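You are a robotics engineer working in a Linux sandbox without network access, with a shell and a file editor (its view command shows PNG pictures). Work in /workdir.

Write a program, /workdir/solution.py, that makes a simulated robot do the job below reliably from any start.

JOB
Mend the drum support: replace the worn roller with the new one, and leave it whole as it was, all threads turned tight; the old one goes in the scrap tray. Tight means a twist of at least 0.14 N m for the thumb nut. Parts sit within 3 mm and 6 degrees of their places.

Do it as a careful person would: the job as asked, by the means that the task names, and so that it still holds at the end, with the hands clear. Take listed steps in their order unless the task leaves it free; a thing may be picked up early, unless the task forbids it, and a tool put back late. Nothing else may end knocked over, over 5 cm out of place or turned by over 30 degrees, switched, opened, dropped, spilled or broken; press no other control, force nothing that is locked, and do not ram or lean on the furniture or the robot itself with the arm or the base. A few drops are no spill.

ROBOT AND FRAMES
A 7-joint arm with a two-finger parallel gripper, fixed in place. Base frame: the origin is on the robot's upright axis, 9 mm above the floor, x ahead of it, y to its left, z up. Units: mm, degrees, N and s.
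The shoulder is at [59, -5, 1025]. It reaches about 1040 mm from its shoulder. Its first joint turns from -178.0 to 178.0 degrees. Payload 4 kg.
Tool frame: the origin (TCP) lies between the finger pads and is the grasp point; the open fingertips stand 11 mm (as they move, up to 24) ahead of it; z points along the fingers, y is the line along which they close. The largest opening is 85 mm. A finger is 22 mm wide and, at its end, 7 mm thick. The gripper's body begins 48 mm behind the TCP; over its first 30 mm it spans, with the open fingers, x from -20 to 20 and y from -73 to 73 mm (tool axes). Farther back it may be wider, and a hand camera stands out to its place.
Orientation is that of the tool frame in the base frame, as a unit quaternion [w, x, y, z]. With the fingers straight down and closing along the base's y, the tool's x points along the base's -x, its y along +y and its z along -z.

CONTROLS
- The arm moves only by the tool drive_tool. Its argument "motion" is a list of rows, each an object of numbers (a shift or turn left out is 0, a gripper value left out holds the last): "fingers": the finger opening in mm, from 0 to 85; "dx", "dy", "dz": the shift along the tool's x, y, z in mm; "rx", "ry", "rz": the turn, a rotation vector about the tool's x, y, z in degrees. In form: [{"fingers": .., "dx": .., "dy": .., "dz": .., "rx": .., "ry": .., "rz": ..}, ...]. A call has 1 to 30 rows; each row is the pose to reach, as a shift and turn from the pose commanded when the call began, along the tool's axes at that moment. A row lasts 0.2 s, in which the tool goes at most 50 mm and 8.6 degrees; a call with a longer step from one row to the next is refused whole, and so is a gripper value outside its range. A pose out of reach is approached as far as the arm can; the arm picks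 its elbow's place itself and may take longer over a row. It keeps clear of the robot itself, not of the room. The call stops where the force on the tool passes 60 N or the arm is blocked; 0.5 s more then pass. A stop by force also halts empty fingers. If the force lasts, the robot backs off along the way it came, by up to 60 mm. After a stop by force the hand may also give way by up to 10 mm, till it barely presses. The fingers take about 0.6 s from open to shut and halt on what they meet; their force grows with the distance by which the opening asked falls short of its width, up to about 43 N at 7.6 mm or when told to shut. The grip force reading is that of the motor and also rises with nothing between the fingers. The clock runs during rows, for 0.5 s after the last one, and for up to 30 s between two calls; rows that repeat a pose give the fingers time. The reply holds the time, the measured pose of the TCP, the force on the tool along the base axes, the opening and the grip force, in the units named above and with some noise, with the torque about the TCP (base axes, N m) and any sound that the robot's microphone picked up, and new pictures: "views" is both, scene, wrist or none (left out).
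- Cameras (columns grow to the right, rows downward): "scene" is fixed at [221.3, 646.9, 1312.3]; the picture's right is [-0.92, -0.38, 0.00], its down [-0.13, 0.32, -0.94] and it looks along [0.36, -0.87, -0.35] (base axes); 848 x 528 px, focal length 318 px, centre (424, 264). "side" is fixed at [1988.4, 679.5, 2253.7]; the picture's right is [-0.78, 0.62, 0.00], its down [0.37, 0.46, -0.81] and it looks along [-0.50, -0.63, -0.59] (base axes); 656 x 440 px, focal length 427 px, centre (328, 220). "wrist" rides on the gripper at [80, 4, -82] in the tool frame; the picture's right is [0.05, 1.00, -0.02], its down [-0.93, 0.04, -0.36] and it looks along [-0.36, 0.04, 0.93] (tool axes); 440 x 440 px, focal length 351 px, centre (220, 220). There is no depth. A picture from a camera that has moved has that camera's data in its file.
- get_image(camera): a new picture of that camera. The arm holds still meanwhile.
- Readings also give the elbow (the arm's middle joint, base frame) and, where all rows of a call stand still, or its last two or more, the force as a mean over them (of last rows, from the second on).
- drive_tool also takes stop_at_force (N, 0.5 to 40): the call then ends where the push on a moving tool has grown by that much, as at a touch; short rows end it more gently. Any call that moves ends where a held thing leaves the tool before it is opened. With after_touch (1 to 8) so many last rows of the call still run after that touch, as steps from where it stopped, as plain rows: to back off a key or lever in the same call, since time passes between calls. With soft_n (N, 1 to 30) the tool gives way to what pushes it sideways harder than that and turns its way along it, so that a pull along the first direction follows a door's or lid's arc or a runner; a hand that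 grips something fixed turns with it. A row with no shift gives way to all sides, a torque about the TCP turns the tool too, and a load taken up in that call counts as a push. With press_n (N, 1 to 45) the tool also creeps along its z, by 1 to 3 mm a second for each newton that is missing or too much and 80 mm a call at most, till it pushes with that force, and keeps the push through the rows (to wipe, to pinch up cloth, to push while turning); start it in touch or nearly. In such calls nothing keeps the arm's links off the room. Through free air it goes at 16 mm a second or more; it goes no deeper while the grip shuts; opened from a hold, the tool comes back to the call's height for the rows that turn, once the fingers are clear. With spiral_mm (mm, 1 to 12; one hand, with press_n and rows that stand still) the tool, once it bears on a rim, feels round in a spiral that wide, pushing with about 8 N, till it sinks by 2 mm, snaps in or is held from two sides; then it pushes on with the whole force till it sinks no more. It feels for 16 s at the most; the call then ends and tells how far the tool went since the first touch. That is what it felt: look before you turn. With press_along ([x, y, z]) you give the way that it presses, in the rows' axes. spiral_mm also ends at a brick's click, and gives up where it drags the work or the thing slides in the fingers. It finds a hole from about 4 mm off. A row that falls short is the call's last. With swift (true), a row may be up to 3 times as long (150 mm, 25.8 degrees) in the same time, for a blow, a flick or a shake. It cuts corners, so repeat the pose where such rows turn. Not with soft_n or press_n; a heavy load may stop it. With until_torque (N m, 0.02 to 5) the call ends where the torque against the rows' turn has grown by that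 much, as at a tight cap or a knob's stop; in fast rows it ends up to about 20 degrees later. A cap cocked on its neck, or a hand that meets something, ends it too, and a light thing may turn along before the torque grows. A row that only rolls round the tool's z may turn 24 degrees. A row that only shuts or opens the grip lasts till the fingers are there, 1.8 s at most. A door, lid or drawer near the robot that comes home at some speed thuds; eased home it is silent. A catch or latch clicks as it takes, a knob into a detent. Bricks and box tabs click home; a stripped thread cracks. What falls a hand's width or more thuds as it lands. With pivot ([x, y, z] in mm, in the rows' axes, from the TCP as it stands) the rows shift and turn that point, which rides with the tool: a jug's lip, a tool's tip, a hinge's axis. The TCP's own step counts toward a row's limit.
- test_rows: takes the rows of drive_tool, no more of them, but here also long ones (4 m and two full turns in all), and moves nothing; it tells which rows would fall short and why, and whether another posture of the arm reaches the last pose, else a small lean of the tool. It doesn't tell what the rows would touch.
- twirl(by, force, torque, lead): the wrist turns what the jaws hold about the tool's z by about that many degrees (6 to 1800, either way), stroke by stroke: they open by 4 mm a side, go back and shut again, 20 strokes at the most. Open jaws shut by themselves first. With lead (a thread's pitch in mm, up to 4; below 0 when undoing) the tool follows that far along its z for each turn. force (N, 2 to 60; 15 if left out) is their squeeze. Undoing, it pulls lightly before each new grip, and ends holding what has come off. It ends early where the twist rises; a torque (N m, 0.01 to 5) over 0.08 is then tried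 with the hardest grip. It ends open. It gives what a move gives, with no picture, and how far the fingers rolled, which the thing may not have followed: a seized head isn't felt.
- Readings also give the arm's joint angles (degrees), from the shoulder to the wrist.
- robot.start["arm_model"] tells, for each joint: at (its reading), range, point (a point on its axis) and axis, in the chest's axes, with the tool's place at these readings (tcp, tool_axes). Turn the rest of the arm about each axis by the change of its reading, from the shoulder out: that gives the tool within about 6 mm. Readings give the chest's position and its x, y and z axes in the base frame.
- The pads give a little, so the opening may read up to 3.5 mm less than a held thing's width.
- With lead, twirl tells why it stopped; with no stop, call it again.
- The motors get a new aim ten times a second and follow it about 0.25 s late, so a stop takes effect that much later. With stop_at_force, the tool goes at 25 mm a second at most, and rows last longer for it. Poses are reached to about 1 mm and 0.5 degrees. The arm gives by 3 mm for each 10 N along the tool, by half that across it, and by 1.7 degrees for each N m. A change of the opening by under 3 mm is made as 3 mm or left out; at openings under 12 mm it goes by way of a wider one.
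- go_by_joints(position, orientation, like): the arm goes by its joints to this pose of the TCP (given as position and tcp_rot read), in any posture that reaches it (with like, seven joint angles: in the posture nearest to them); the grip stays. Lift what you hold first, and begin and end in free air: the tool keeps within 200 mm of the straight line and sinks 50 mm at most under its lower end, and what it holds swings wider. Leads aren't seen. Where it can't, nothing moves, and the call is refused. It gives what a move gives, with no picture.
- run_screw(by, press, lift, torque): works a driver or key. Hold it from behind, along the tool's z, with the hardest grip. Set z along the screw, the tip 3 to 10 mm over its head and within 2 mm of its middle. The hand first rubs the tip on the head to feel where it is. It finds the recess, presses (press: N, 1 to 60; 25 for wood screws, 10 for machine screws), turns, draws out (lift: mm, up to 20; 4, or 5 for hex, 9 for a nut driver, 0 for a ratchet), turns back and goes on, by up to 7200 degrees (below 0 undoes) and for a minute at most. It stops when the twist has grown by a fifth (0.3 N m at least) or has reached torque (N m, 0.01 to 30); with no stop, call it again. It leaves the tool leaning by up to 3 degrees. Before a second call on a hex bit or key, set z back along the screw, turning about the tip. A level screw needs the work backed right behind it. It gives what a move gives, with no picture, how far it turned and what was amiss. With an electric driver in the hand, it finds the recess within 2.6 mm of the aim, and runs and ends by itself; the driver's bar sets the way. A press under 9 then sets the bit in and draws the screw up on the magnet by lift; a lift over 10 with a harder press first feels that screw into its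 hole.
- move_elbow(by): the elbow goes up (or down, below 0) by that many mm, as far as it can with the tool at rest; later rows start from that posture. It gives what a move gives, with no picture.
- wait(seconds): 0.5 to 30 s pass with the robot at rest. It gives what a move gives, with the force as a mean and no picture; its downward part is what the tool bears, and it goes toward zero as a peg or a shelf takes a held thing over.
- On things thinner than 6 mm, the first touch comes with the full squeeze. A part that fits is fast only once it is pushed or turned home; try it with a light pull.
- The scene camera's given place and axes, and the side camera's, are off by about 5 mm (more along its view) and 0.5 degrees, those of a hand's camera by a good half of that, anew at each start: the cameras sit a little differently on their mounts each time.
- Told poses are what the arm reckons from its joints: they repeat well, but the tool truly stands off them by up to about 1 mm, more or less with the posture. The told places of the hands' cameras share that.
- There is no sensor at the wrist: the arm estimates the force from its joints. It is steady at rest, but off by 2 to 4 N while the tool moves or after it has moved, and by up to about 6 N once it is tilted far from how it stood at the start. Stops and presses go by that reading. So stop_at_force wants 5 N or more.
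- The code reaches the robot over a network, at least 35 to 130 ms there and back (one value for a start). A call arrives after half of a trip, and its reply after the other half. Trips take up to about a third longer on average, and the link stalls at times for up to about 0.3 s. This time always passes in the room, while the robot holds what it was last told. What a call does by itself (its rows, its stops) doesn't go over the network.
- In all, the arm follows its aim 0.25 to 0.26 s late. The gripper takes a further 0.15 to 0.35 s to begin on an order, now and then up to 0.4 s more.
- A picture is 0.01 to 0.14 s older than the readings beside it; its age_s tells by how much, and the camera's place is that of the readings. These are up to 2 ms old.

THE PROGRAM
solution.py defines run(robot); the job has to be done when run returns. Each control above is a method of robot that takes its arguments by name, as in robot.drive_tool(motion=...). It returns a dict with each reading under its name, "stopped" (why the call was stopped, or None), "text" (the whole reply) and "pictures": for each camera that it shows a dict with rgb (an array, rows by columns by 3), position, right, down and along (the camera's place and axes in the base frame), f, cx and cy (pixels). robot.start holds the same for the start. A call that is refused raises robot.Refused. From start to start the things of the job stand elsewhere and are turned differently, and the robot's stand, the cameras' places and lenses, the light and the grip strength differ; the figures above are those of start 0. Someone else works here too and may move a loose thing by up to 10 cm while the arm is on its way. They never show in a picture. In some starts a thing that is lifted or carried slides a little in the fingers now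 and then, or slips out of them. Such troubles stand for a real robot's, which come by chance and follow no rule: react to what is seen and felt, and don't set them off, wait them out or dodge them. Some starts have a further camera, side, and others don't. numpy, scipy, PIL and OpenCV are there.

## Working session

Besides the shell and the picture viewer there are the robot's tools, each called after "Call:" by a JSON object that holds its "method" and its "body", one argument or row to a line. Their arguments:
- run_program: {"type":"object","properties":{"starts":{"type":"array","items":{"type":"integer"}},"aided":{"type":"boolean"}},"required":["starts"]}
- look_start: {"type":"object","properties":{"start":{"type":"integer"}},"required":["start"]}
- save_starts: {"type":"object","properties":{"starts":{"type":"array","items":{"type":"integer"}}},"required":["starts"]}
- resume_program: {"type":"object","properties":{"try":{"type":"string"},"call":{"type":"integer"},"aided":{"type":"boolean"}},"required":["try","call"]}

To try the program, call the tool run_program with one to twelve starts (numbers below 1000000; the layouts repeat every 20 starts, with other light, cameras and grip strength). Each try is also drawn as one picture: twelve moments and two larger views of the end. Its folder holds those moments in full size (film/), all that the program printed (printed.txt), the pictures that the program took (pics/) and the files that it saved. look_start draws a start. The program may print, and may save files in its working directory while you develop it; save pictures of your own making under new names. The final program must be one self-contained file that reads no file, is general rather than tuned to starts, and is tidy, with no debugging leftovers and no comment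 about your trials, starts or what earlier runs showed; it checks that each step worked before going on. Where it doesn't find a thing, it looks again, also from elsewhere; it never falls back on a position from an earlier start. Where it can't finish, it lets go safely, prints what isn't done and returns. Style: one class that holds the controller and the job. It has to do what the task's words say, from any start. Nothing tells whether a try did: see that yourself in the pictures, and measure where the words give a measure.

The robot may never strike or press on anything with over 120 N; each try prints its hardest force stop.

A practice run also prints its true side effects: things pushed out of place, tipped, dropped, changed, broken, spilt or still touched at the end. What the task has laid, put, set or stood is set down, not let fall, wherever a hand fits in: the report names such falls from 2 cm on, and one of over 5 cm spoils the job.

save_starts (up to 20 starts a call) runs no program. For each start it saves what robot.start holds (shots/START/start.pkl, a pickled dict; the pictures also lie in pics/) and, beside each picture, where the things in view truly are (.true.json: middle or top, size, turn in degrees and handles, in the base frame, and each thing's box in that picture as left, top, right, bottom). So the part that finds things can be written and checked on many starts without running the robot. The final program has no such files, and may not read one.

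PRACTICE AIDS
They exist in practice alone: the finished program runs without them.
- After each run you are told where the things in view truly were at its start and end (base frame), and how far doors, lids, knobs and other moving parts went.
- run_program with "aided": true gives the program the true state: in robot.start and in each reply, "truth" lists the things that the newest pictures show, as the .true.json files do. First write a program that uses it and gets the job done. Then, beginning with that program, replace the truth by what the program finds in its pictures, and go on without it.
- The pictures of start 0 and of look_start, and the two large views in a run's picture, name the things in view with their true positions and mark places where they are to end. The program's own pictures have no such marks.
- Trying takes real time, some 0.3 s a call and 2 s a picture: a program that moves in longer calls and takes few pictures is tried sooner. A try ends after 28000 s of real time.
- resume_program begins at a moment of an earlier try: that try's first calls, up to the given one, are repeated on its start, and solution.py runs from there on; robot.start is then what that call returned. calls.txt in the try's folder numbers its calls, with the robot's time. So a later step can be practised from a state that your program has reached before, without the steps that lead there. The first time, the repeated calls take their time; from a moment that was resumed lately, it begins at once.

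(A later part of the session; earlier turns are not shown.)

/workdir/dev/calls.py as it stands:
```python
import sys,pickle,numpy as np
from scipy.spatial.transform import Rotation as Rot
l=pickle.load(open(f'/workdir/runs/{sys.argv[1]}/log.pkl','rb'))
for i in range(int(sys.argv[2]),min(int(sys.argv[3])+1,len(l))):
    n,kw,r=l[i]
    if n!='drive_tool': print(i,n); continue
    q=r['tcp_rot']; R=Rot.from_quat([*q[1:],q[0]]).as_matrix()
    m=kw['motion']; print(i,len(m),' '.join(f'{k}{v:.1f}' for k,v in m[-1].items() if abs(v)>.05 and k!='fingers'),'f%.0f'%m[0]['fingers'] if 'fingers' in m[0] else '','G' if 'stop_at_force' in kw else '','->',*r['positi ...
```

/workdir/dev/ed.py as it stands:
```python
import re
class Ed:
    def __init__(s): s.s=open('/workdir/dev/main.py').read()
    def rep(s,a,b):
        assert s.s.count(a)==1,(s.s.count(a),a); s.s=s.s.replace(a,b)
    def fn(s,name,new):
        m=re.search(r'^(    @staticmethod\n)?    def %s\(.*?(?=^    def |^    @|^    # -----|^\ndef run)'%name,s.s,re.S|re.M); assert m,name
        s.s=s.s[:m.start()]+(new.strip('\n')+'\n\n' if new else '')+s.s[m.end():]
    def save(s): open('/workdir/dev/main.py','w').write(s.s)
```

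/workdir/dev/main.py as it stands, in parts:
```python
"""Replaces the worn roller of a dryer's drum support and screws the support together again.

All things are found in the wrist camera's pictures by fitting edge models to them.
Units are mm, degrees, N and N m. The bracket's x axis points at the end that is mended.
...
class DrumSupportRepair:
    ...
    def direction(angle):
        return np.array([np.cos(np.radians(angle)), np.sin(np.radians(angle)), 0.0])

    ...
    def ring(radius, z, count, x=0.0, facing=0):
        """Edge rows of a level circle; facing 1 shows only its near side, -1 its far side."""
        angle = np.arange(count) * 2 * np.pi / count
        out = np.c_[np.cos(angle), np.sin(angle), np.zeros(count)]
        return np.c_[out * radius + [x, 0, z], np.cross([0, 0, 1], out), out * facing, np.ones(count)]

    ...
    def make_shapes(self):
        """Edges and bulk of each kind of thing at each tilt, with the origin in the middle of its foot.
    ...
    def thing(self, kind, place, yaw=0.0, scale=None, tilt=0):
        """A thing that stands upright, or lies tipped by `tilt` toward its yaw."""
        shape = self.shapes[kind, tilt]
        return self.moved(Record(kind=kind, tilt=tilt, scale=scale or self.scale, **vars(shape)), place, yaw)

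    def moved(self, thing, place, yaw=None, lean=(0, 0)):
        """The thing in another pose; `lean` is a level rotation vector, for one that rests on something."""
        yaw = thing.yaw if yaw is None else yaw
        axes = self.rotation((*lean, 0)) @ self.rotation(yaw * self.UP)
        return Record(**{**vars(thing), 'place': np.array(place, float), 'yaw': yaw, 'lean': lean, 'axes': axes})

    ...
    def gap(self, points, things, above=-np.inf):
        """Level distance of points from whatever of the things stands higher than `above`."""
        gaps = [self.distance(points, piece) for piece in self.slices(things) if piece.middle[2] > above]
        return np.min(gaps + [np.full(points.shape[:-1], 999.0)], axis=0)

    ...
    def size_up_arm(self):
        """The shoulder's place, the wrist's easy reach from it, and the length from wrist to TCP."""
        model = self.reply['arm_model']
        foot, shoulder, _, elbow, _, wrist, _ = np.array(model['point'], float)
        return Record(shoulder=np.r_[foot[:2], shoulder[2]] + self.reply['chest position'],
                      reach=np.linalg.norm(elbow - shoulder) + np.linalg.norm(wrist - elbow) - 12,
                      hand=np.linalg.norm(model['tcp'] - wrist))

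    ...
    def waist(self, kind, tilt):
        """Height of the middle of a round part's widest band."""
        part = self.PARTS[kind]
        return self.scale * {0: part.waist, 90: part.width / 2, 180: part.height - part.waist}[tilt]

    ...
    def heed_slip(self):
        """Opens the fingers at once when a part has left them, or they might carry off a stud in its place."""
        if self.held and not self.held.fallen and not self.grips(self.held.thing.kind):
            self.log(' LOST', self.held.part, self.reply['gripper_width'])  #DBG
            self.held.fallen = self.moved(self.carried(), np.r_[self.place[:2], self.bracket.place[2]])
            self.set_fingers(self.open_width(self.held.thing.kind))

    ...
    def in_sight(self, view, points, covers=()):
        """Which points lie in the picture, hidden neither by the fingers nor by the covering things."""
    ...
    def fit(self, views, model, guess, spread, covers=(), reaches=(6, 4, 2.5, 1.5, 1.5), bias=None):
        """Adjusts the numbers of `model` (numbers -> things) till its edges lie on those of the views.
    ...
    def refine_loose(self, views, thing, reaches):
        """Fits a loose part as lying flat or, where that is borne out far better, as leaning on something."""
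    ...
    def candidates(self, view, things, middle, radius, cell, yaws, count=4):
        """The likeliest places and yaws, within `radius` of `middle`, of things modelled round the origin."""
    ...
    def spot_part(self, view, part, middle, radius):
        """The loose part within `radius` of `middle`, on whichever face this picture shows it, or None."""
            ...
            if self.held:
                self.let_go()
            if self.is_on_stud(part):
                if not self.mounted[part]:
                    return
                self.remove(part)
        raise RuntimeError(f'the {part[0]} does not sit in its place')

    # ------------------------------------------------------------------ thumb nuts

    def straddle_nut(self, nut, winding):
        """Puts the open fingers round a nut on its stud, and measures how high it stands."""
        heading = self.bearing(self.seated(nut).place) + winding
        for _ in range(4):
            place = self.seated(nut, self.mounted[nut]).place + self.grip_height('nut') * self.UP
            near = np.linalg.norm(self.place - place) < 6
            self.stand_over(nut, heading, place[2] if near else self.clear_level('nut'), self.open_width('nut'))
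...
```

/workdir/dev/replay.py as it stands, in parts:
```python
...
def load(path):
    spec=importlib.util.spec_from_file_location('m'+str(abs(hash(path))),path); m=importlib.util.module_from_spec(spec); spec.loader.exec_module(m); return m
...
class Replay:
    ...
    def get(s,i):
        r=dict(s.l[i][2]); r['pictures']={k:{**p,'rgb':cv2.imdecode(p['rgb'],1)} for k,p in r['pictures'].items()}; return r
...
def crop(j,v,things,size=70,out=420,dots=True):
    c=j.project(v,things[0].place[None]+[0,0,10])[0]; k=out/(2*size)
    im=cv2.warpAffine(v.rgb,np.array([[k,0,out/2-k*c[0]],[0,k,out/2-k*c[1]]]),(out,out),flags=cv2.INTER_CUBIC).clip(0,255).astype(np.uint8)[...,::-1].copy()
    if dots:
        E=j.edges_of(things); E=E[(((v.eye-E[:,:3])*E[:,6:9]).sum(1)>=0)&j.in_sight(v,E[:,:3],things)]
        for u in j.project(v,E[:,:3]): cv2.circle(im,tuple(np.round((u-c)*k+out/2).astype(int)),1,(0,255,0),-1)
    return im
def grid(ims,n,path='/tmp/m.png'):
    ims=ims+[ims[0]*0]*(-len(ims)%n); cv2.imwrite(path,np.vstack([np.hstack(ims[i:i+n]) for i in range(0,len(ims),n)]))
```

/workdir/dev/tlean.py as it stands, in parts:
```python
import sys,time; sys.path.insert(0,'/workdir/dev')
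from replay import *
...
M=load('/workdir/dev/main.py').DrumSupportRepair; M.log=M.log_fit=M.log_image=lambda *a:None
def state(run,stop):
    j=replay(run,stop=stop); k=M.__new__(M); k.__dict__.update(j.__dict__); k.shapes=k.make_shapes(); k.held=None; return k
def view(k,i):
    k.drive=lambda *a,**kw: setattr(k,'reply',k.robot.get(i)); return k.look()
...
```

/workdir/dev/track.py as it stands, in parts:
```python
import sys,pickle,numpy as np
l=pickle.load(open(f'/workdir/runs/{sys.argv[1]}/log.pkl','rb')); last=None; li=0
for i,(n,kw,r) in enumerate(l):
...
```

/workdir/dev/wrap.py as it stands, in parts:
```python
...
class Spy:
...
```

View /tmp/n.png

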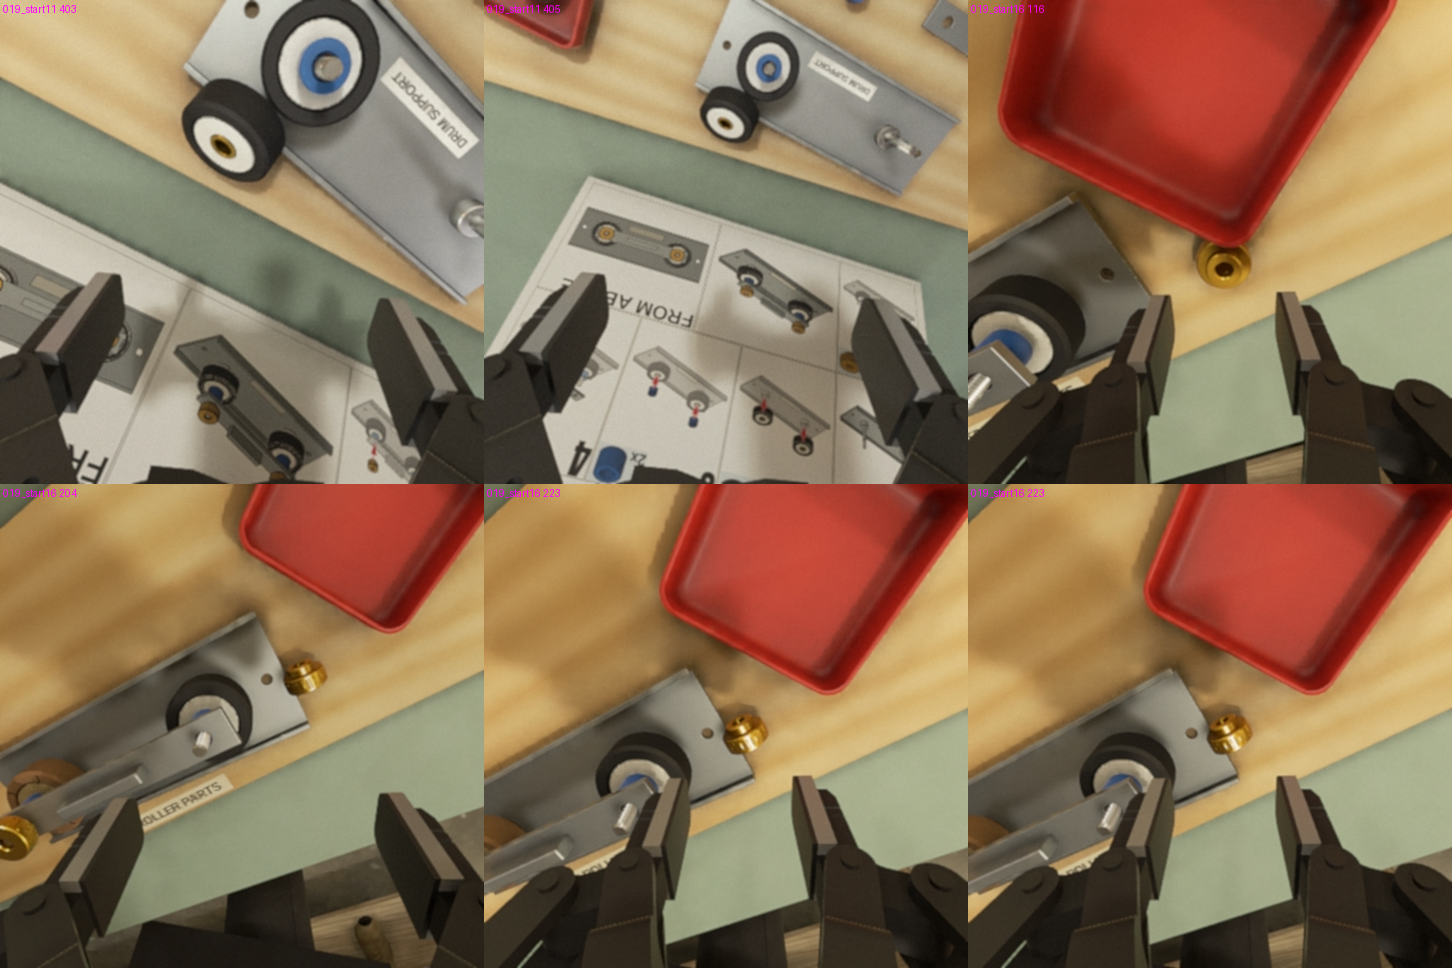

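```bash
cd /workdir && awk '$1>=200 && $1<=240' runs/019_start16/log.txt | grep -E '(spot|candidate) nut.*\[5(4[0-9]|5[0-9])\.[0-9 ]* 1[123][0-9]\.' | cut -c1-140 | head -60
```

```text
204 t336    candidate nut [545.9  119.4  745.04] 0.00 0.46
204 t336   spot nut 0 [543.91 120.08 742.48] 0.00 [10.91  1.41] 0.51 1.00
204 t336    candidate nut [547.1  129.   745.04] 300.00 0.25
204 t336    candidate nut [553.1  114.6  745.04] 315.00 0.22
204 t336   spot nut 90 [547.06 129.3  745.76] 301.50 [0. 0.] 0.45 1.00
204 t336   spot nut 90 [552.87 114.48 745.22] 321.48 [0. 0.] 0.47 1.00
204 t336   spot nut 90 [546.82 129.53 745.38] 482.33 [0. 0.] 0.49 1.00
204 t336   spot nut 90 [551.61 114.35 745.39] 497.77 [0. 0.] 0.32 1.00
204 t336    candidate nut [545.9  119.4  745.04] 0.00 0.30
204 t336   spot nut 180 [545.66 119.45 745.44] 0.00 [0. 0.] 0.51 1.00
207 t342    candidate nut [547.1  119.4  745.04] 0.00 0.36
207 t342   spot nut 0 [546.48 119.62 743.95] 0.00 [0. 0.] 0.62 1.00
207 t342    candidate nut [549.5  120.6  745.04] 0.00 0.38
207 t342   spot nut 180 [548.73 120.93 745.27] 0.00 [0. 0.] 0.56 1.00
213 t354    candidate nut [550.14 123.46 745.04] 0.00 0.42
213 t354   spot nut 0 [550.15 123.84 743.94] 0.00 [0. 0.] 0.59 1.00
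213 t354    candidate nut [547.74 128.26 745.04] 105.00 0.26
213 t354   spot nut 90 [548.49 128.44 744.29] 104.63 [0. 0.] 0.58 1.00
213 t354   spot nut 90 [548.86 127.89 744.61] 288.38 [0. 0.] 0.52 1.00
213 t354    candidate nut [548.94 119.86 745.04] 0.00 0.39
213 t354   spot nut 180 [549.77 125.77 742.15] 0.00 [26.97  1.1 ] 0.62 1.00
216 t360    candidate nut [545.67 118.92 745.04] 0.00 0.43
216 t360   spot nut 0 [547.54 120.15 740.87] 0.00 [ 12.88 -17.16] 0.67 1.00
216 t360    candidate nut [542.07 124.92 745.04] 135.00 0.22
216 t360    candidate nut [552.87 115.32 745.04] 315.00 0.20
216 t360   spot nut 90 [541.23 124.65 745.39] 129.32 [0. 0.] 0.64 1.00
216 t360   spot nut 90 [552.92 115.28 744.76] 317.76 [0. 0.] 0.38 1.00
216 t360   spot nut 90 [541.46 124.66 746.44] 310.01 [0. 0.] 0.42 1.00
216 t360   spot nut 90 [552.6  116.59 744.49] 491.38 [0. 0.] 0.37 1.00
216 t360    candidate nut [545.67 117.72 745.04] 0.00 0.32
216 t360   spot nut 180 [545.2  118.31 745.58] 0.00 [0. 0.] 0.53 1.00
219 t365    candidate nut [548.74 121.35 745.04] 0.00 0.41
219 t365   spot nut 0 [553.27 124.67 739.4 ] 0.00 [  4.79 -28.36] 0.70 1.00
219 t365    candidate nut [548.74 127.35 745.04] 105.00 0.22
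219 t365   spot nut 90 [548.55 127.83 743.13] 105.58 [0. 0.] 0.51 1.00
219 t365   spot nut 90 [549.61 127.6  745.36] 284.34 [0. 0.] 0.47 1.00
219 t365    candidate nut [548.74 121.35 745.04] 0.00 0.44
219 t365   spot nut 180 [547.99 122.06 745.77] 0.00 [0. 0.] 0.51 1.00
230 t382    candidate nut [548.98 122.54 745.04] 0.00 0.45
230 t382   spot nut 0 [548.43 122.38 745.19] 0.00 [0. 0.] 0.48 1.00
230 t382    candidate nut [547.78 128.54 745.04] 105.00 0.25
230 t382    candidate nut [554.98 115.34 745.04] 315.00 0.19
230 t382   spot nut 90 [548.33 128.67 744.66] 100.62 [0. 0.] 0.40 1.00
230 t382   spot nut 90 [555.   115.09 741.19] 316.29 [0. 0.] 0.51 1.00
230 t382   spot nut 90 [548.69 128.16 744.07] 285.57 [0. 0.] 0.42 1.00
230 t382   spot nut 90 [554.73 115.99 744.57] 499.36 [0. 0.] 0.24 1.00
230 t382    candidate nut [548.98 121.34 745.04] 0.00 0.43
230 t382   spot nut 180 [549.15 126.5  737.83] 0.00 [ 13.58 -13.69] 0.59 1.00
233 t386    candidate nut [547.78 121.34 745.04] 0.00 0.40
233 t386   spot nut 0 [548.48 120.94 744.58] 0.00 [0. 0.] 0.61 1.00
233 t386    candidate nut [546.58 120.14 745.04] 45.00 0.22
233 t386   spot nut 90 [546.84 119.92 744.77] 42.62 [0. 0.] 0.69 1.00
233 t386   spot nut 90 [546.88 119.86 743.93] 222.22 [0. 0.] 0.89 1.00
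236 t392    candidate nut [545.68 119.86 745.04] 0.00 0.41
236 t392   spot nut 0 [545.3  119.27 744.11] 0.00 [0. 0.] 0.47 1.00
236 t392    candidate nut [546.88 129.46 745.04] 300.00 0.25
236 t392   spot nut 90 [546.86 129.7  744.41] 301.39 [0. 0.] 0.42 1.00
236 t392   spot nut 90 [546.83 129.62 744.22] 482.04 [0. 0.] 0.45 1.00
236 t392    candidate nut [546.88 119.86 745.04] 0.00 0.35
236 t392   spot nut 180 [546.41 120.08 744.57] 0.00 [0. 0.] 0.54 1.00
```

```bash
cd /workdir && cp dev/main.py dev/main_v16.py && cat > dev/oddset.py <<'E'
# collect views with parts in odd poses
import sys,glob,pickle; sys.path.insert(0,'/workdir/dev')
from tlean import *
KIND={'thumb nut':'nut','new roller':'new roller','worn roller':'worn roller','spacer':'spacer'}
out=[]
for d in sorted(sum((glob.glob(f'/workdir/runs/{n}_*') for n in sys.argv[2:]),[])):
    run=os.path.basename(d)
    if not os.path.exists(d+'/log.pkl'): continue
    l=Replay(run).l; hits=[]; seen={}
    for i,c in enumerate(l):
        r=c[2]
        if not r.get('pictures') or r['gripper_width']<80 or i<30: continue
        for t in r.get('truth') or []:
            if t['name'] in KIND and t.get('tilt',0)>5 and (t['tilt']<175 or t['name']=='thumb nut') and t['centre'][2]>600:
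                key=(t['name'],tuple(np.round(np.array(t['centre'])/10)),t['tilt']//10)
                if np.linalg.norm(np.subtract(t['centre'],r['position'])[:2])<150 and seen.get(key,0)<4:
                    seen[key]=seen.get(key,0)+1; hits.append((i,t))
    if not hits: continue
    try: k=state(run,60)
    except Exception as e: print(run,'fail',e); continue
    for i,t in hits:
        v=view(k,i); c=np.array(t['centre'])
        if k.in_sight(v,c+k.ring(15,0,20)[:,:3]).mean()<1: continue
        st={a:b for a,b in k.__dict__.items() if a not in('robot','drive','reply','shapes')}
        out.append((run,i,t,KIND[t['name']],v,copy.deepcopy(st),l[i][2]['truth']))
    print(run,len(hits),flush=True)
pickle.dump(out,open(sys.argv[1],'wb'))
E
(python dev/oddset.py /tmp/odd_a.pkl 018 016 > /tmp/oa.txt 2>&1 &  python dev/oddset.py /tmp/odd_b.pkl 019 017 > /tmp/ob.txt 2>&1; wait); cat /tmp/oa.txt /tmp/ob.txt
```

```text
016_start49 4
016_start51 4
018_start0 11
018_start1 2
018_start2 4
018_start4 4
018_start8 8
017_start57 2
019_start10 7
019_start11 14
019_start12 2
019_start14 7
019_start15 10
019_start16 8
019_start9 2
```

```bash
cd /workdir && cat > dev/oddeval.py <<'E'
import sys,pickle,time; sys.path.insert(0,'/workdir/dev')
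from tlean import *
import multiprocessing as mp
cv2.setNumThreads(1)
data=pickle.load(open('/tmp/odd_a.pkl','rb'))+pickle.load(open('/tmp/odd_b.pkl','rb'))
def one(n):
    run,i,t,kind,v,st,truth=data[n]
    k=M.__new__(M); k.__dict__.update(st); k.shapes=k.make_shapes(); k.held=None; k.loose={}
    k.mounted={('new roller',-1):0,('spacer',-1):0}
    c=np.array(t['centre']); t0=time.process_time()
    th=k.spot_part(v,(kind,1),np.r_[c[:2]+10,k.bracket.place[2]],60 if v.eye[2]-c[2]<260 else 220)
    dt=time.process_time()-t0
    if not th: return 0,dt,f"{run} {i} h{v.eye[2]-c[2]:.0f} {kind} t{t['tilt']} NONE {dt:.1f}s"
    ax=th.axes@{0:[0,0,1],90:[1,0,0],180:[0,0,-1]}[th.tilt]; tl=np.degrees(np.arccos(ax[2]))
    mid=th.place+th.axes[:,2]*k.waist(kind,th.tilt)
    tt=t['tilt'] if kind=='nut' else min(t['tilt'],180-t['tilt'])
    ok=abs(tl-tt)<12 and np.linalg.norm((mid-c)[:2])<7
    return ok,dt,f"{run} {i} h{v.eye[2]-c[2]:.0f} {kind} t{t['tilt']} got {th.tilt} {tl:.0f} {mid-c} {dt:.1f}s"
if __name__=='__main__':
    with mp.Pool(2) as p: res=p.map(one,range(len(data)))
    for ok,dt,s in res:
        if not ok: print(s)
    print(sum(r[0] for r in res),len(res),'time',np.mean([r[1] for r in res]),np.max([r[1] for r in res]))
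E
OMP_NUM_THREADS=1 OPENBLAS_NUM_THREADS=1 python dev/oddeval.py
```

```text
016_start49 292 h356 new roller t19 got 0 0 [ 1.1 -0.2 -8.5] 2.0s
016_start51 244 h359 worn roller t19 got 0 0 [ 0.   1.2 -6.1] 2.0s
018_start0 383 h210 nut t180 got 0 0 [-0.4 -0.4 -1.5] 0.6s
018_start0 386 h210 nut t180 got 0 0 [-0.9 -0.8 -3.5] 0.1s
018_start0 409 h210 nut t180 got 0 0 [-0.8  0.4 -2.6] 0.7s
018_start0 442 h205 nut t45 got 0 26 [ 2.6 -0.  -4.6] 0.4s
018_start0 444 h205 nut t45 NONE 0.4s
018_start0 447 h206 nut t45 got 0 0 [-0.8  0.8 -0.9] 0.3s
018_start0 449 h205 nut t45 got 0 0 [-0.   0.8  0.1] 0.4s
018_start0 470 h206 nut t46 got 0 0 [ 0.9  0.4 -0.4] 0.7s
018_start2 362 h117 nut t22 got 90 90 [  4.7 -16.7 -61.5] 0.9s
018_start2 365 h142 nut t22 got 90 90 [ 65.2 -48.7 -62.6] 0.9s
018_start2 367 h297 nut t22 got 0 0 [ 130.4 -186.4  -65.9] 1.5s
018_start8 411 h203 nut t180 got 0 0 [ 0.5 -0.1 -1.3] 0.3s
018_start8 416 h203 nut t180 got 0 0 [ 1.4 -0.6 -5.7] 0.3s
018_start8 458 h209 nut t180 got 0 0 [ 0.2 -0.5 -3.2] 0.2s
017_start57 421 h209 nut t180 got 0 6 [-0.3 -1.8 -8.9] 0.5s
019_start11 128 h375 nut t180 got 0 4 [ 1.8 -0.9 -5.8] 1.9s
019_start11 131 h220 nut t180 got 0 5 [  0.5  -1.6 -11.5] 0.1s
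019_start11 329 h365 nut t180 got 0 0 [ 1.2 -0.3 -0.1] 1.9s
019_start11 403 h194 new roller t44 NONE 0.4s
019_start11 405 h348 new roller t44 got 90 90 [-107.6   24.     1.7] 1.7s
019_start11 425 h366 nut t180 got 0 0 [-0.   0.6 -0.7] 0.3s
019_start14 194 h211 nut t180 got 0 0 [ 1.2 -0.9 -2.3] 0.1s
019_start14 196 h366 nut t180 got 0 0 [ 1.1 -1.3 -1.2] 0.3s
019_start14 198 h211 nut t180 got 0 0 [ 0.8 -0.6 -3.3] 0.1s
019_start15 419 h186 nut t180 got 0 11 [ 0.4  0.5 -6.3] 0.4s
019_start15 639 h215 nut t150 got 0 0 [-4.1 -1.3  2.6] 0.3s
019_start15 645 h362 nut t150 got 0 16 [-2.3 -0.3  1.8] 1.1s
019_start15 647 h215 nut t150 got 0 0 [-4.3 -1.3  3.1] 0.4s
019_start16 204 h202 nut t90 NONE 0.9s
019_start16 207 h357 nut t90 got 90 90 [-87.1  69.4  -1.4] 1.6s
019_start16 210 h203 nut t90 NONE 0.7s
019_start16 213 h357 nut t90 got 90 90 [ 54.2 -38.2  -1.1] 1.6s
019_start9 447 h210 nut t180 got 0 26 [  2.1  -5.4 -14.3] 0.8s
45 80 time 0.6757153214375 2.196395328999998
```

```bash
cd /workdir && cat > /tmp/e1.py <<'E'
import sys; sys.path.insert(0,'/workdir/dev')
from ed import Ed
e=Ed()
e.rep("""            guesses = [thing] + [self.moved(flat, flat.place - 3 * np.cross(axis, self.UP), lean=16 * axis[:2])
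                                 for axis in map(self.direction, range(0, 360, 72))]
""","""            leans = [angle * self.direction(turn + angle) for angle in (16, 42) for turn in range(0, 360, 60)]
            guesses = [thing] + [self.moved(flat, flat.place - np.cross(lean, self.UP) / 5, lean=lean[:2])
                                 for lean in leans]
""")
e.rep("""        best, best_merit = None, 0
        for tilt in (0, 90, 180):""","""        best, best_merit, poses = None, 0, []
        for tilt in (0, 90, 180):""")
e.rep("""            poses = [(place, yaw) for place, yaw in self.candidates(view, [model], middle, radius, cell, yaws, 8)
                     if self.gap(place, others) > 4 and place @ self.board.outward < self.board.far_edge + 25]
""","""            poses = [(place, yaw) for place, _ in poses[:2] for yaw in range(0, 180, 30) if tilt == 90]
            poses += [(place, yaw) for place, yaw in self.candidates(view, [model], middle, radius, cell, yaws, 8)
                      if self.gap(place, others) > 4 and place @ self.board.outward < self.board.far_edge + 25]
""")
e.save()
E
python /tmp/e1.py; OMP_NUM_THREADS=1 OPENBLAS_NUM_THREADS=1 python dev/oddeval.py | grep -v 't180 got 0'
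```

```text
016_start49 292 h356 new roller t19 got 0 0 [ 1.1 -0.2 -8.5] 2.3s
016_start51 244 h359 worn roller t19 got 0 0 [ 0.   1.2 -6.1] 2.4s
018_start2 362 h117 nut t22 got 90 90 [  4.7 -16.7 -61.5] 1.8s
018_start2 365 h142 nut t22 got 90 90 [ 65.2 -48.7 -62.6] 1.8s
018_start2 367 h297 nut t22 got 0 0 [ 130.4 -186.4  -65.9] 2.2s
019_start15 639 h215 nut t150 got 0 30 [-1.   0.4 -1.9] 0.6s
019_start15 645 h362 nut t150 got 0 25 [-1.   0.8  0. ] 1.4s
019_start15 647 h215 nut t150 got 0 0 [-4.3 -1.3  3.1] 0.7s
019_start16 204 h202 nut t90 got 0 45 [ -4.   -3.5 -10. ] 1.6s
019_start16 210 h203 nut t90 NONE 1.4s
53 80 time 1.036319019475 2.696714939
```

```bash
cd /workdir && cat > /tmp/t.py <<'E'
import sys; sys.path.insert(0,'/workdir/dev')
from oddeval import *
ims=[]
for run,i,t,kind,v,st,truth in data:
    if run=='019_start16' and i in(204,210):
        k=M.__new__(M); k.__dict__.update(st); k.shapes=k.make_shapes(); k.held=None; k.loose={}
        for yaw in (200,210,222,240):
            th=k.thing('nut',[546.9,119.9,k.bracket.place[2]],yaw,tilt=90)
            f,s=k.refine_loose([v],th,(4,2.5,1.5,1.5)); print(i,yaw,f.place,f.yaw,s)
            if yaw==222: ims+=[crop(k,v,[f],40,400,False),crop(k,v,[f],40,400)]
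grid(ims,4,'/tmp/n.png')
E
python /tmp/t.py
```

```text
204 200 [546.8 120.  745.1] 203.3819877696327 0.5376344086021505
204 210 [546.9 120.3 744.8] 218.0147259408058 0.8181818181818182
204 222 [546.5 120.  744.6] 221.28467215171094 0.8181818181818182
204 240 [546.8 119.9 744.6] 229.91701872871366 0.5930232558139535
210 200 [546.2 120.9 745.1] 204.1999097628442 0.38636363636363635
210 210 [546.1 121.5 746.3] 218.65447516140742 0.8295454545454546
210 222 [546.2 121.5 746.3] 219.5858553964072 0.7954545454545454
210 240 [545.3 120.6 746.9] 240.43918377193913 0.5227272727272727
```

View /tmp/n.png

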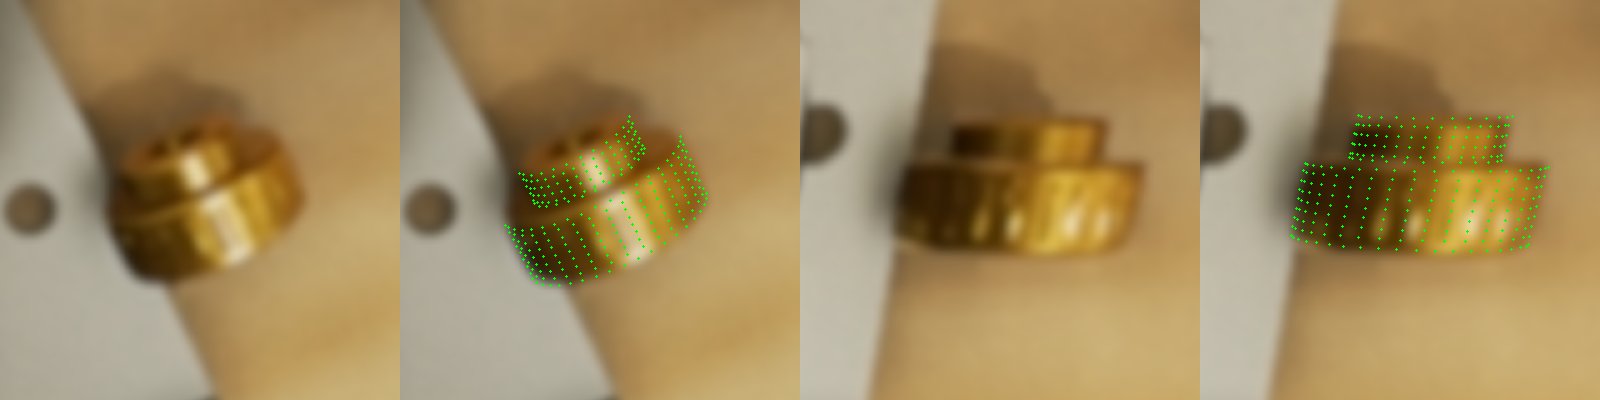

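```bash
cd /workdir && cat > /tmp/t.py <<'E'
import sys; sys.path.insert(0,'/workdir/dev')
from oddeval import *
M.log=lambda s,*a: print(*a)
for n,d in enumerate(data):
    if d[0]=='019_start16' and d[1] in(204,): one(n)
E
python /tmp/t.py | grep -v tint | cut -c1-110 | head -60
```

```text
   candidate nut [545.8 118.8 745. ] 0.0 0.4455412030220032
   candidate nut [559.  160.8 745. ] 0.0 0.2894756495952606
   candidate nut [519.4 126.  745. ] 0.0 0.2820461690425873
   candidate nut [573.4 138.  745. ] 0.0 0.27104681730270386
   candidate nut [599.8  81.6 745. ] 0.0 0.26909348368644714
   candidate nut [619.  165.6 745. ] 0.0 0.24712899327278137
   candidate nut [531.4 141.6 745. ] 0.0 0.22691242396831512
   candidate nut [503.8 168.  745. ] 0.0 0.22025123238563538
  spot nut 0 [551.9 121.5 741.5] 0.0 [ 18.1 -40.9] 0.7571428571428571 1.0
  spot nut 0 [556.1 153.7 741.3] 0.0 [-44.4   9.1] 0.4853658536585366 1.0
  spot nut 0 [519.1 126.8 744.7] 0.0 [0. 0.] 0.28125 1.0
  spot nut 0 [568.6 145.2 744.9] 0.0 [32.5 29.1] 0.3761904761904762 1.0
  spot nut 0 [604.8  90.9 741.6] 0.0 [ 65.2 -22. ] 0.675 1.0
  spot nut 0 [617.1 170.1 749.1] 0.0 [26.2 23.3] 0.44545454545454544 1.0
  spot nut 0 [531.  142.3 743.9] 0.0 [ 14.  -12.6] 0.24000000000000002 1.0
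   candidate nut [601.   81.6 745. ] 75.0 0.25400683283805847
   candidate nut [547.  129.6 745. ] 300.0 0.2506439983844757
   candidate nut [549.4 145.2 745. ] 90.0 0.23190444707870483
   candidate nut [513.4 120.  745. ] 210.0 0.22036585211753845
   candidate nut [545.8 168.  745. ] 150.0 0.2179107815027237
   candidate nut [554.2 115.2 745. ] 315.0 0.21755215525627136
   candidate nut [519.4 182.4 745. ] 30.0 0.20718058943748474
   candidate nut [505.  142.8 745. ] 45.0 0.19748273491859436
  spot nut 90 [546.1 120.1 742.6] 0.6803588964183918 [0. 0.] 0.43023255813953487 1.0
  spot nut 90 [545.8 119.5 745. ] 31.767679890334453 [0. 0.] 0.5930232558139535 1.0
  spot nut 90 [546.2 119.1 745.5] 54.06666709742869 [0. 0.] 0.45348837209302323 1.0
  spot nut 90 [545.4 119.1 745.2] 90.93189000450084 [0. 0.] 0.43023255813953487 1.0
  spot nut 90 [544.6 118.8 744.8] 114.64470349963577 [0. 0.] 0.38636363636363635 1.0
  spot nut 90 [545.5 118.  744.6] 151.66526569082814 [0. 0.] 0.4431818181818182 1.0
  spot nut 90 [558.2 160.4 744.1] 3.820333189877036 [0. 0.] 0.36363636363636365 1.0
  spot nut 90 [558.7 160.7 743.5] 27.692453354222796 [0. 0.] 0.4186046511627907 1.0
  spot nut 90 [559.5 160.8 745.5] 63.54228300873166 [0. 0.] 0.5 1.0
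  spot nut 90 [559.7 160.5 744.5] 90.62917701294657 [0. 0.] 0.4431818181818182 1.0
  spot nut 90 [558.7 160.3 744.1] 121.57654419765221 [0. 0.] 0.5116279069767442 1.0
  spot nut 90 [559.5 161.3 744.8] 145.28827500323163 [0. 0.] 0.3488372093023256 1.0
  spot nut 90 [601.   81.8 744.6] 76.68627174771193 [0. 0.] 0.35555555555555557 1.0
  spot nut 90 [547.1 129.3 745.7] 301.59827546545 [0. 0.] 0.4318181818181818 1.0
  spot nut 90 [549.  145.2 745.2] 89.42624114311847 [0. 0.] 0.2558139534883721 1.0
  spot nut 90 [512.5 121.2 744.8] 206.37301580620667 [0. 0.] 0.2840909090909091 1.0
  spot nut 90 [545.9 168.4 746.4] 152.01766177260606 [0. 0.] 0.4642857142857143 1.0
  spot nut 90 [553.6 115.4 744.8] 318.5261624973966 [0. 0.] 0.3977272727272727 1.0
  spot nut 90 [504.6 142.6 744.8] 41.96488906480837 [0. 0.] 0.34444444444444444 1.0
  spot nut 90 [545.5 119.2 745.7] 181.66315443800502 [0. 0.] 0.4186046511627907 1.0
  spot nut 90 [545.4 119.  743.7] 212.57510760618337 [0. 0.] 0.6395348837209303 1.0
  spot nut 90 [545.9 119.2 743.9] 237.4307516950746 [0. 0.] 0.5119047619047619 1.0
  spot nut 90 [545.7 119.1 745.7] 271.9959189892693 [0. 0.] 0.4418604651162791 1.0
  spot nut 90 [544.6 118.2 744. ] 294.45268533748214 [0. 0.] 0.4659090909090909 1.0
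  spot nut 90 [545.7 118.7 743.7] 327.5695326905648 [0. 0.] 0.36363636363636365 1.0
  spot nut 90 [558.4 160.9 745.4] 182.45124930710912 [0. 0.] 0.18181818181818182 1.0
  spot nut 90 [559.4 161.  744.3] 207.81666686911538 [0. 0.] 0.3372093023255814 1.0
  spot nut 90 [559.7 160.9 745.2] 241.74800500826683 [0. 0.] 0.5116279069767442 1.0
  spot nut 90 [559.4 160.3 744.2] 271.2770949516112 [0. 0.] 0.3522727272727273 1.0
  spot nut 90 [558.4 161.  744. ] 303.8276660888158 [0. 0.] 0.3953488372093023 1.0
  spot nut 90 [559.1 161.2 744.6] 325.39512702570147 [0. 0.] 0.3125 1.0
  spot nut 90 [601.1  82.5 745.8] 253.89063895327058 [0. 0.] 0.46511627906976744 1.0
  spot nut 90 [547.2 129.8 746.1] 482.31164605944105 [0. 0.] 0.4659090909090909 1.0
  spot nut 90 [549.  145.7 742.9] 266.5998259906933 [0. 0.] 0.3372093023255814 1.0
  spot nut 90 [512.4 120.5 742.5] 390.88729016798317 [0. 0.] 0.29545454545454547 1.0
  spot nut 90 [545.9 168.3 746.4] 332.57169915203013 [0. 0.] 0.39285714285714285 1.0
  spot nut 90 [553.2 115.9 744.6] 493.57029082398464 [0. 0.] 0.3068181818181818 1.0
```

```bash
cd /workdir && cat > /tmp/e1.py <<'E'
import sys; sys.path.insert(0,'/workdir/dev')
from ed import Ed
e=Ed()
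e.rep("for place, _ in poses[:2] for yaw in range(0, 180, 30) if tilt == 90]","for place, _ in poses[:1] for yaw in range(0, 180, 15) if tilt == 90]")
e.rep("""        return max(fits, key=lambda fit: fit[1] - 0.15 * any(fit[0].lean))
""","""        fits = [fit for fit in fits if np.hypot(*fit[0].lean) < 52]
        return max(fits, key=lambda fit: fit[1] - 0.15 * any(fit[0].lean))
""")
e.save()
E
python /tmp/e1.py; OMP_NUM_THREADS=1 OPENBLAS_NUM_THREADS=1 python dev/oddeval.py | grep -v 't180 got 0'; cat runs/01[6-9]*/log.txt | grep -A1 -E 'spot nut [0-9]+ .* (0\.[89][0-9]|1\.00) [01]\.[0-9]+$' | grep tint | awk '{print $NF}' | sort -n | uniq -c | tr '\n' ';'
```

```text
016_start49 292 h356 new roller t19 got 0 0 [ 1.1 -0.2 -8.5] 2.1s
016_start51 244 h359 worn roller t19 got 0 0 [ 0.   1.2 -6.1] 2.2s
018_start2 362 h117 nut t22 got 90 90 [  4.7 -16.7 -61.5] 1.8s
018_start2 365 h142 nut t22 got 90 90 [ 65.2 -48.7 -62.6] 1.8s
018_start2 367 h297 nut t22 got 0 0 [ 130.4 -186.4  -65.9] 2.2s
019_start15 639 h215 nut t150 got 0 30 [-1.   0.4 -1.9] 0.6s
019_start15 645 h362 nut t150 got 0 25 [-1.   0.8  0. ] 1.3s
019_start15 647 h215 nut t150 got 0 0 [-4.3 -1.3  3.1] 0.7s
019_start16 207 h357 nut t90 got 90 90 [-87.1  69.4  -1.4] 2.3s
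019_start16 210 h203 nut t90 NONE 1.3s
53 80 time 1.0155016369749996 2.616937588999999
      1 -0.01;      2 -0.00;      2 0.00;      1 0.05;      1 0.12;      1 0.13;      1 0.16;      1 0.19;      1 0.21;      1 0.22;      1 0.23;      2 0.25;      1 0.26;      1 0.27;      5 0.28;      6 0.29;     10 0.30;     11 0.31;     11 0.32;     12 0.33;      8 0.34;      9 0.35;     12 0.36;     11 0.37;     11 0.38;      7 0.39;      3 0.40;      8 0.41;      7 0.42;      2 0.43;      2 0.44;      1 0.45;
```

```bash
cd /workdir && ls dev; cat dev/wrap.py; grep -n -E '^ *(38[89]|39[0-9])\b' runs/019_start11/calls.txt | cut -c1-160; python dev/calls.py 019_start11 388 403
```

```text
base.py
build.sh
calls.py
dims.py
dims2.py
drops.py
ed.py
levels.py
main.py
main_v11.py
main_v12.py
main_v13.py
main_v14.py
main_v15.py
main_v16.py
mont.py
noise.py
nuts.py
oddeval.py
oddset.py
replay.py
shots.py
stress.py
t1.py
t2.py
t3.py
t4.py
t5.py
tface.py
tlean.py
track.py
ttread.py
twist.py
vis0.py
wrap.py


# ---- development wrapper
import pickle, traceback, os
np.set_printoptions(precision=2, suppress=True, linewidth=200)
class Spy:
    def __init__(s, robot):
        s.r = robot; s.Refused = robot.Refused; s.start = robot.start; s.calls = [('start', {}, s.slim(robot.start))]; s.f = open('log.txt', 'w'); s.truth = None; s.clock = 0
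    def slim(s, r):
        r = dict(r)
        r['pictures'] = {k: {**p, 'rgb': cv2.imencode('.png', np.asarray(p['rgb']))[1]} for k, p in (r.get('pictures') or {}).items() if k == 'wrist'}
        return r
    def __getattr__(s, name):
        def call(**kw):
            r = getattr(s.r, name)(**kw); s.calls.append((name, kw, s.slim(r))); s.clock = r.get('clock', s.clock)
            odd = [l for l in r['text'].split('\n') if any(w in l for w in ('sound', 'heard', 'thud', 'out of reach'))]
            if (r.get('stopped') and 'stop_at_force' not in kw) or odd or (r.get('stopped') and 'left' in r['stopped']): print(len(s.calls) - 1, '!!', r.get('stopped'), odd, file=s.f)
            return r
        return call
def fmt(a):
    if isinstance(a, (float, np.floating)): return '%.2f' % a
    return str(a)
def _log(self, *a):
    print(len(self.robot.calls) - 1, 't%.0f' % self.robot.clock, *map(fmt, a), file=self.robot.f); self.robot.f.flush()
DrumSupportRepair.log = _log
DrumSupportRepair.log_fit = lambda *a: None
DrumSupportRepair.log_image = lambda self, n, im: cv2.imwrite('dbg_' + n + '.png', np.asarray(im, np.uint8))
def run(robot):
    spy = Spy(robot)
    try:
        DrumSupportRepair(spy).run()
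    except Exception:
        print(traceback.format_exc()[-900:])
    finally:
        pickle.dump(spy.calls, open('log.pkl', 'wb')); spy.f.close()
388:388 609.7 s drive_tool
389:389 611.0 s drive_tool
390:390 612.7 s drive_tool
391:391 614.0 s drive_tool
392:392 615.8 s drive_tool
393:393 617.1 s drive_tool
394:394 619.7 s drive_tool
395:395 620.4 s drive_tool
396:396 621.2 s drive_tool
397:397 621.9 s drive_tool
398:398 623.2 s drive_tool
399:399 623.9 s drive_tool
388 1    -> 640.3 196.0 757.1 y-75.2 ln -0.0 0.3 F -0.6 -0.7 0.2 T -0.11 w 53.2 
389 3 dz-110.7   -> 639.7 195.8 868.4 y-75.2 ln -0.0 0.2 F -0.1 0.7 -1.4 T -0.14 w 53.2 
390 3 dx-88.4 dy59.8 rz-22.2   -> 559.5 266.1 868.5 y-53.0 ln 0.1 0.4 F 0.2 -1.6 -1.3 T -0.04 w 63.2 
391 1  f0  -> 559.5 266.0 868.4 y-53.0 ln 0.1 0.4 F 0.2 -1.6 -1.3 T -0.04 w 0.0 
392 1  f67  -> 559.5 266.0 868.4 y-53.0 ln 0.1 0.4 F 0.0 -1.6 -1.3 T -0.03 w 66.8 
393 4 dx-139.0 dy29.6 dz0.3 rx-0.3 ry0.2 rz-30.4   -> 452.6 359.0 868.8 y-22.5 ln -0.1 -0.4 F 1.7 -0.8 -0.3 T -0.13 w 66.8 
394 7 rz-145.6   -> 453.4 358.9 868.6 y123.4 ln -0.2 -0.1 F -0.3 0.0 -1.2 T 0.13 w 66.8 
395 1 dz28.7   -> 452.2 359.0 838.9 y123.3 ln -0.2 -0.1 F 0.8 1.5 0.1 T -0.14 w 66.8 
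396 1    -> 452.6 359.2 839.8 y123.2 ln -0.2 -0.1 F 0.8 1.4 -0.1 T -0.12 w 66.8 
397 1 dz-28.7   -> 452.7 359.3 868.9 y123.2 ln -0.1 0.1 F -0.5 -0.7 -1.9 T 0.04 w 66.8 
398 1 dz28.7 rz0.1 f85  -> 452.6 359.0 839.4 y123.2 ln -0.1 0.1 F -0.7 1.7 -1.0 T 0.3 w 84.8 
399 1    -> 452.7 359.0 839.6 y123.2 ln -0.1 0.1 F -0.6 1.7 -1.1 T 0.29 w 84.8 
400 1 dz-28.7   -> 452.7 358.9 868.9 y123.2 ln -0.1 0.1 F -0.1 0.3 -2.1 T -0.03 w 84.8 
401 4 dx-114.1 dy72.4 rz29.0 f85  -> 575.0 303.1 868.0 y93.9 ln 0.0 -0.3 F 0.0 0.3 -0.3 T -0.11 w 84.8 
402 9 rz206.7   -> 575.4 303.1 868.3 y-112.7 ln -0.1 -0.1 F -1.2 -1.3 -0.5 T 0.0 w 84.8 
403 1    -> 575.5 303.1 868.4 y-112.7 ln -0.1 -0.1 F -1.0 -1.2 -0.6 T 0.01 w 84.8 
```

```bash
cd /workdir && cat > dev/resume.py <<'E'
# resume.py RUN CALL 'python statements using j'
import sys,base64; sys.path.insert(0,'/workdir/dev')
from replay import *
run,call,code=sys.argv[1],int(sys.argv[2]),sys.argv[3]
m=load(f'/workdir/runs/{run}/solution.py'); C=m.DrumSupportRepair
C.log=C.log_image=C.log_fit=lambda *a: None
os.chdir('/tmp'); spy=m.Spy(Replay(run,call+1)); j=C(spy)
try: j.run()
except End: pass
st={a:b for a,b in j.__dict__.items() if a not in('robot','reply','shapes')}
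print(j.place,j.mounted,list(j.loose),j.held)
src=open('/workdir/dev/main.py').read()+open('/workdir/dev/wrap.py').read()+f'''
import base64
STATE={base64.b64encode(__import__('zlib').compress(pickle.dumps(st)))!r}
def run(robot):
    import zlib
    spy = Spy(robot)
    try:
        j = DrumSupportRepair.__new__(DrumSupportRepair); j.__dict__.update(pickle.loads(zlib.decompress(base64.b64decode(STATE))))
        j.robot, j.reply, j.shapes = spy, robot.start, j.make_shapes()
        {code}
        print('done')
    except Exception:
        print(traceback.format_exc()[-900:])
    finally:
        pickle.dump(spy.calls, open('log.pkl', 'wb')); spy.f.close()
'''
open('/workdir/solution.py','w').write(src)
E
python dev/resume.py 019_start11 400 "j.put_on(('new roller', 1))"; ls -la solution.py
```

```text
[452.14 359.19 868.57] {('new roller', -1): 0, ('spacer', -1): 0} [('nut', -1), ('nut', 1), ('bar', 0), ('spacer', 1), ('worn roller', 1), ('new roller', 1)] None
-rw-r--r-- 1 agent agent 287517 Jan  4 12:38 solution.py
```

Call:
{"method": "resume_program", "body": {
  "try": "019_start11",
  "call": 400,
  "aided": true
}}

```text
start 11: the program ran to its end; ended at 699 s after 53 calls; force stops 0; side effects: none; picture: runs/020_start11/film.png
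truly, at the start (base frame, mm): roller bracket middle [487.0, 302.0, 771.0], turned -58.0 degrees; new roller middle [367.0, 459.0, 745.0], turned -4.0 degrees; new roller middle [524.0, 245.0, 762.0], turned -58.0 degrees; spacer middle [524.0, 245.0, 781.0], turned -58.0 degrees; keeper bar middle [487.0, 302.0, 797.0], turned -58.0 degrees; thumb nut middle [451.0, 360.0, 801.0], turned -58.0 degrees; thumb nut middle [524.0, 245.0, 803.0], turned 37.0 degrees; worn roller middle [451.0, 360.0, 762.0], turned -58.0 degrees; scrap top [656.0, 75.0, 738.0], turned 124.0 degrees; scrap tray middle [656.0, 75.0, 747.0], turned 124.0 degrees; dryer roller parts board middle [485.0, 262.0, 730.0], turned -47.0 degrees
truly, at the end (base frame, mm): roller bracket middle [489.0, 302.0, 771.0], turned -57.0 degrees; new roller middle [453.0, 359.0, 762.0], turned -54.0 degrees; spacer middle [432.0, 230.0, 742.0], turned -115.0 degrees; new roller middle [526.0, 244.0, 762.0], turned -57.0 degrees; spacer middle [526.0, 244.0, 781.0], turned -57.0 degrees; keeper bar middle [337.0, 351.0, 743.0], turned -57.0 degrees; thumb nut middle [288.0, 495.0, 742.0], turned -123.0 degrees; thumb nut middle [528.0, 127.0, 742.0], turned 120.0 degrees; worn roller middle [656.0, 76.0, 748.0], turned -56.0 degrees; scrap top [656.0, 75.0, 738.0], turned 124.0 degrees; dryer roller parts board middle [485.0, 262.0, 730.0], turned -47.0 degrees; drum support leaflet middle [683.0, 462.0, 858.0], turned -49.0 degrees; detergent drawer leaflet middle [528.0, 399.0, 538.0], turned -46.0 degrees; scrap tray middle [656.0, 75.0, 747.0], turned 124.0 degrees
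done
```

```bash
cd /workdir && grep -v -e candidate -e ' spot ' -e tint runs/020_start11/log.txt | cut -c1-170; python dev/resume.py 019_start16 200 "j.pick_up(('nut', -1)); j.park()"
```

```text
7 t635  pick ('new roller', 1) 0 [568.79 259.03 750.82] 17.25 0.00 [-21.43  38.36] 0.89
13 t644  grasp ('new roller', 1) -0.27 [0. 0. 0.]
14 t644   in hand [ 7.7   0.29 21.48] -141.45
21 t654   stop at 14.05 [0.3, -0.7, 1.1]
22 t656  set down ('new roller', 1) 0.05 [0.4, -0.6, 1.0]
30 t666  pick ('new roller', 1) 0 [639.59 187.62 733.57] 0.00 0.00 [0. 0.] 0.99
36 t673  grasp ('new roller', 1) -0.77 [0. 0. 0.]
37 t673   in hand [ 0.47 -0.24 24.53] -90.16
42 t682   bracket [ 0.   -0.16  0.   -0.08] [] [0.96]
42 t682   in hand now [-0.21  0.31  0.  ] 0.00 0.84
46 t688  lower ('new roller', 1) [0. 0.] rise 33.66 0 [-0.14 -0.38] [0.0, -0.4, -0.7]
47 t689   in hand now [-0.02  0.52 -0.  ] 0.00 0.90
50 t695  lower ('new roller', 1) [0. 0.] rise -0.24 0 [ 0.06 -0.48] [0.9, -0.7, 1.4]
53 t699   bracket [ 0.45  0.18  0.   -0.02] [] [0.9]
53 t699   on stud ('new roller', 1) [ 0.16 -0.49 -0.5 ] 1.00
[557.9 156.6 879.9] {('new roller', -1): 0, ('worn roller', 1): 0, ('spacer', -1): 0, ('spacer', 1): 0, ('bar', 0): 0, ('nut', 1): np.float64(1.2583094262922738)} [('new roller', 1)] namespace(part=('nut', -1), place=array([-0.55,  0.24, 28.15]), axes=array([[ 0.5 , -0.87,  0.01],
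       [-0.87, -0.5 ,  0.  ],
       [ 0.  , -0.01, -1.  ]]), thing=namespace(kind='nut', tilt=0, scale=np.float64(0.9691590025801917), edges=array([[13.9 ,  0.  , 15.5 , ..., -0.  , -0.  ,  1.  ],
       [13.78,  1.81, 15.5 , ..., -0.13, -0.  ,  1.  ],
       [13.43,  3.6 , 15.5 , ..., -0.26, -0.  ,  1.  ],
       ...,
       [ 1.76, -4.25, 15.5 , ..., -0.  ,  0.  ,  1.  ],
       [ 3.25, -3.25, 15.5 , ..., -0.  ,  0.  ,  1.  ],
       [ 4.25, -1.76, 15.5 , ..., -0.  ,  0.  ,  1.  ]], shape=(112, 10)), bulk=array([[ 0. ,  0. ,  0. ,  0. , 13.8,  7. ],
       [ 0. ,  0. ,  0. ,  0. , 13.8, 16. ]]), place=array([480.66, 361.2 , 745.04]), yaw=0.0, lean=(0, 0), axes=array([[1., 0., 0.],
       [0., 1., 0.],
       [0., 0., 1.]])), fallen=namespace(kind='nut', tilt=0, scale=np.float64(0.9691590025801917), edges=array([[13.9 ,  0.  , 15.5 , ..., -0.  , -0.  ,  1.  ],
       [13.78,  1.81, 15.5 , ..., -0.13, -0.  ,  1.  ],
       [13.43,  3.6 , 15.5 , ..., -0.26, -0.  ,  1.  ],
       ...,
       [ 1.76, -4.25, 15.5 , ..., -0.  ,  0.  ,  1.  ],
       [ 3.25, -3.25, 15.5 , ..., -0.  ,  0.  ,  1.  ],
       [ 4.25, -1.76, 15.5 , ..., -0.  ,  0.  ,  1.  ]], shape=(112, 10)), bulk=array([[ 0. ,  0. ,  0. ,  0. , 13.8,  7. ],
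       [ 0. ,  0. ,  0. ,  0. , 13.8, 16. ]]), place=array([557.9 , 156.6 , 745.04]), yaw=np.float64(-29.412990687523063), lean=(0, 0), axes=array([[ 0.87,  0.49,  0.  ],
       [-0.49,  0.87,  0.  ],
       [ 0.  ,  0.  ,  1.  ]])))
```

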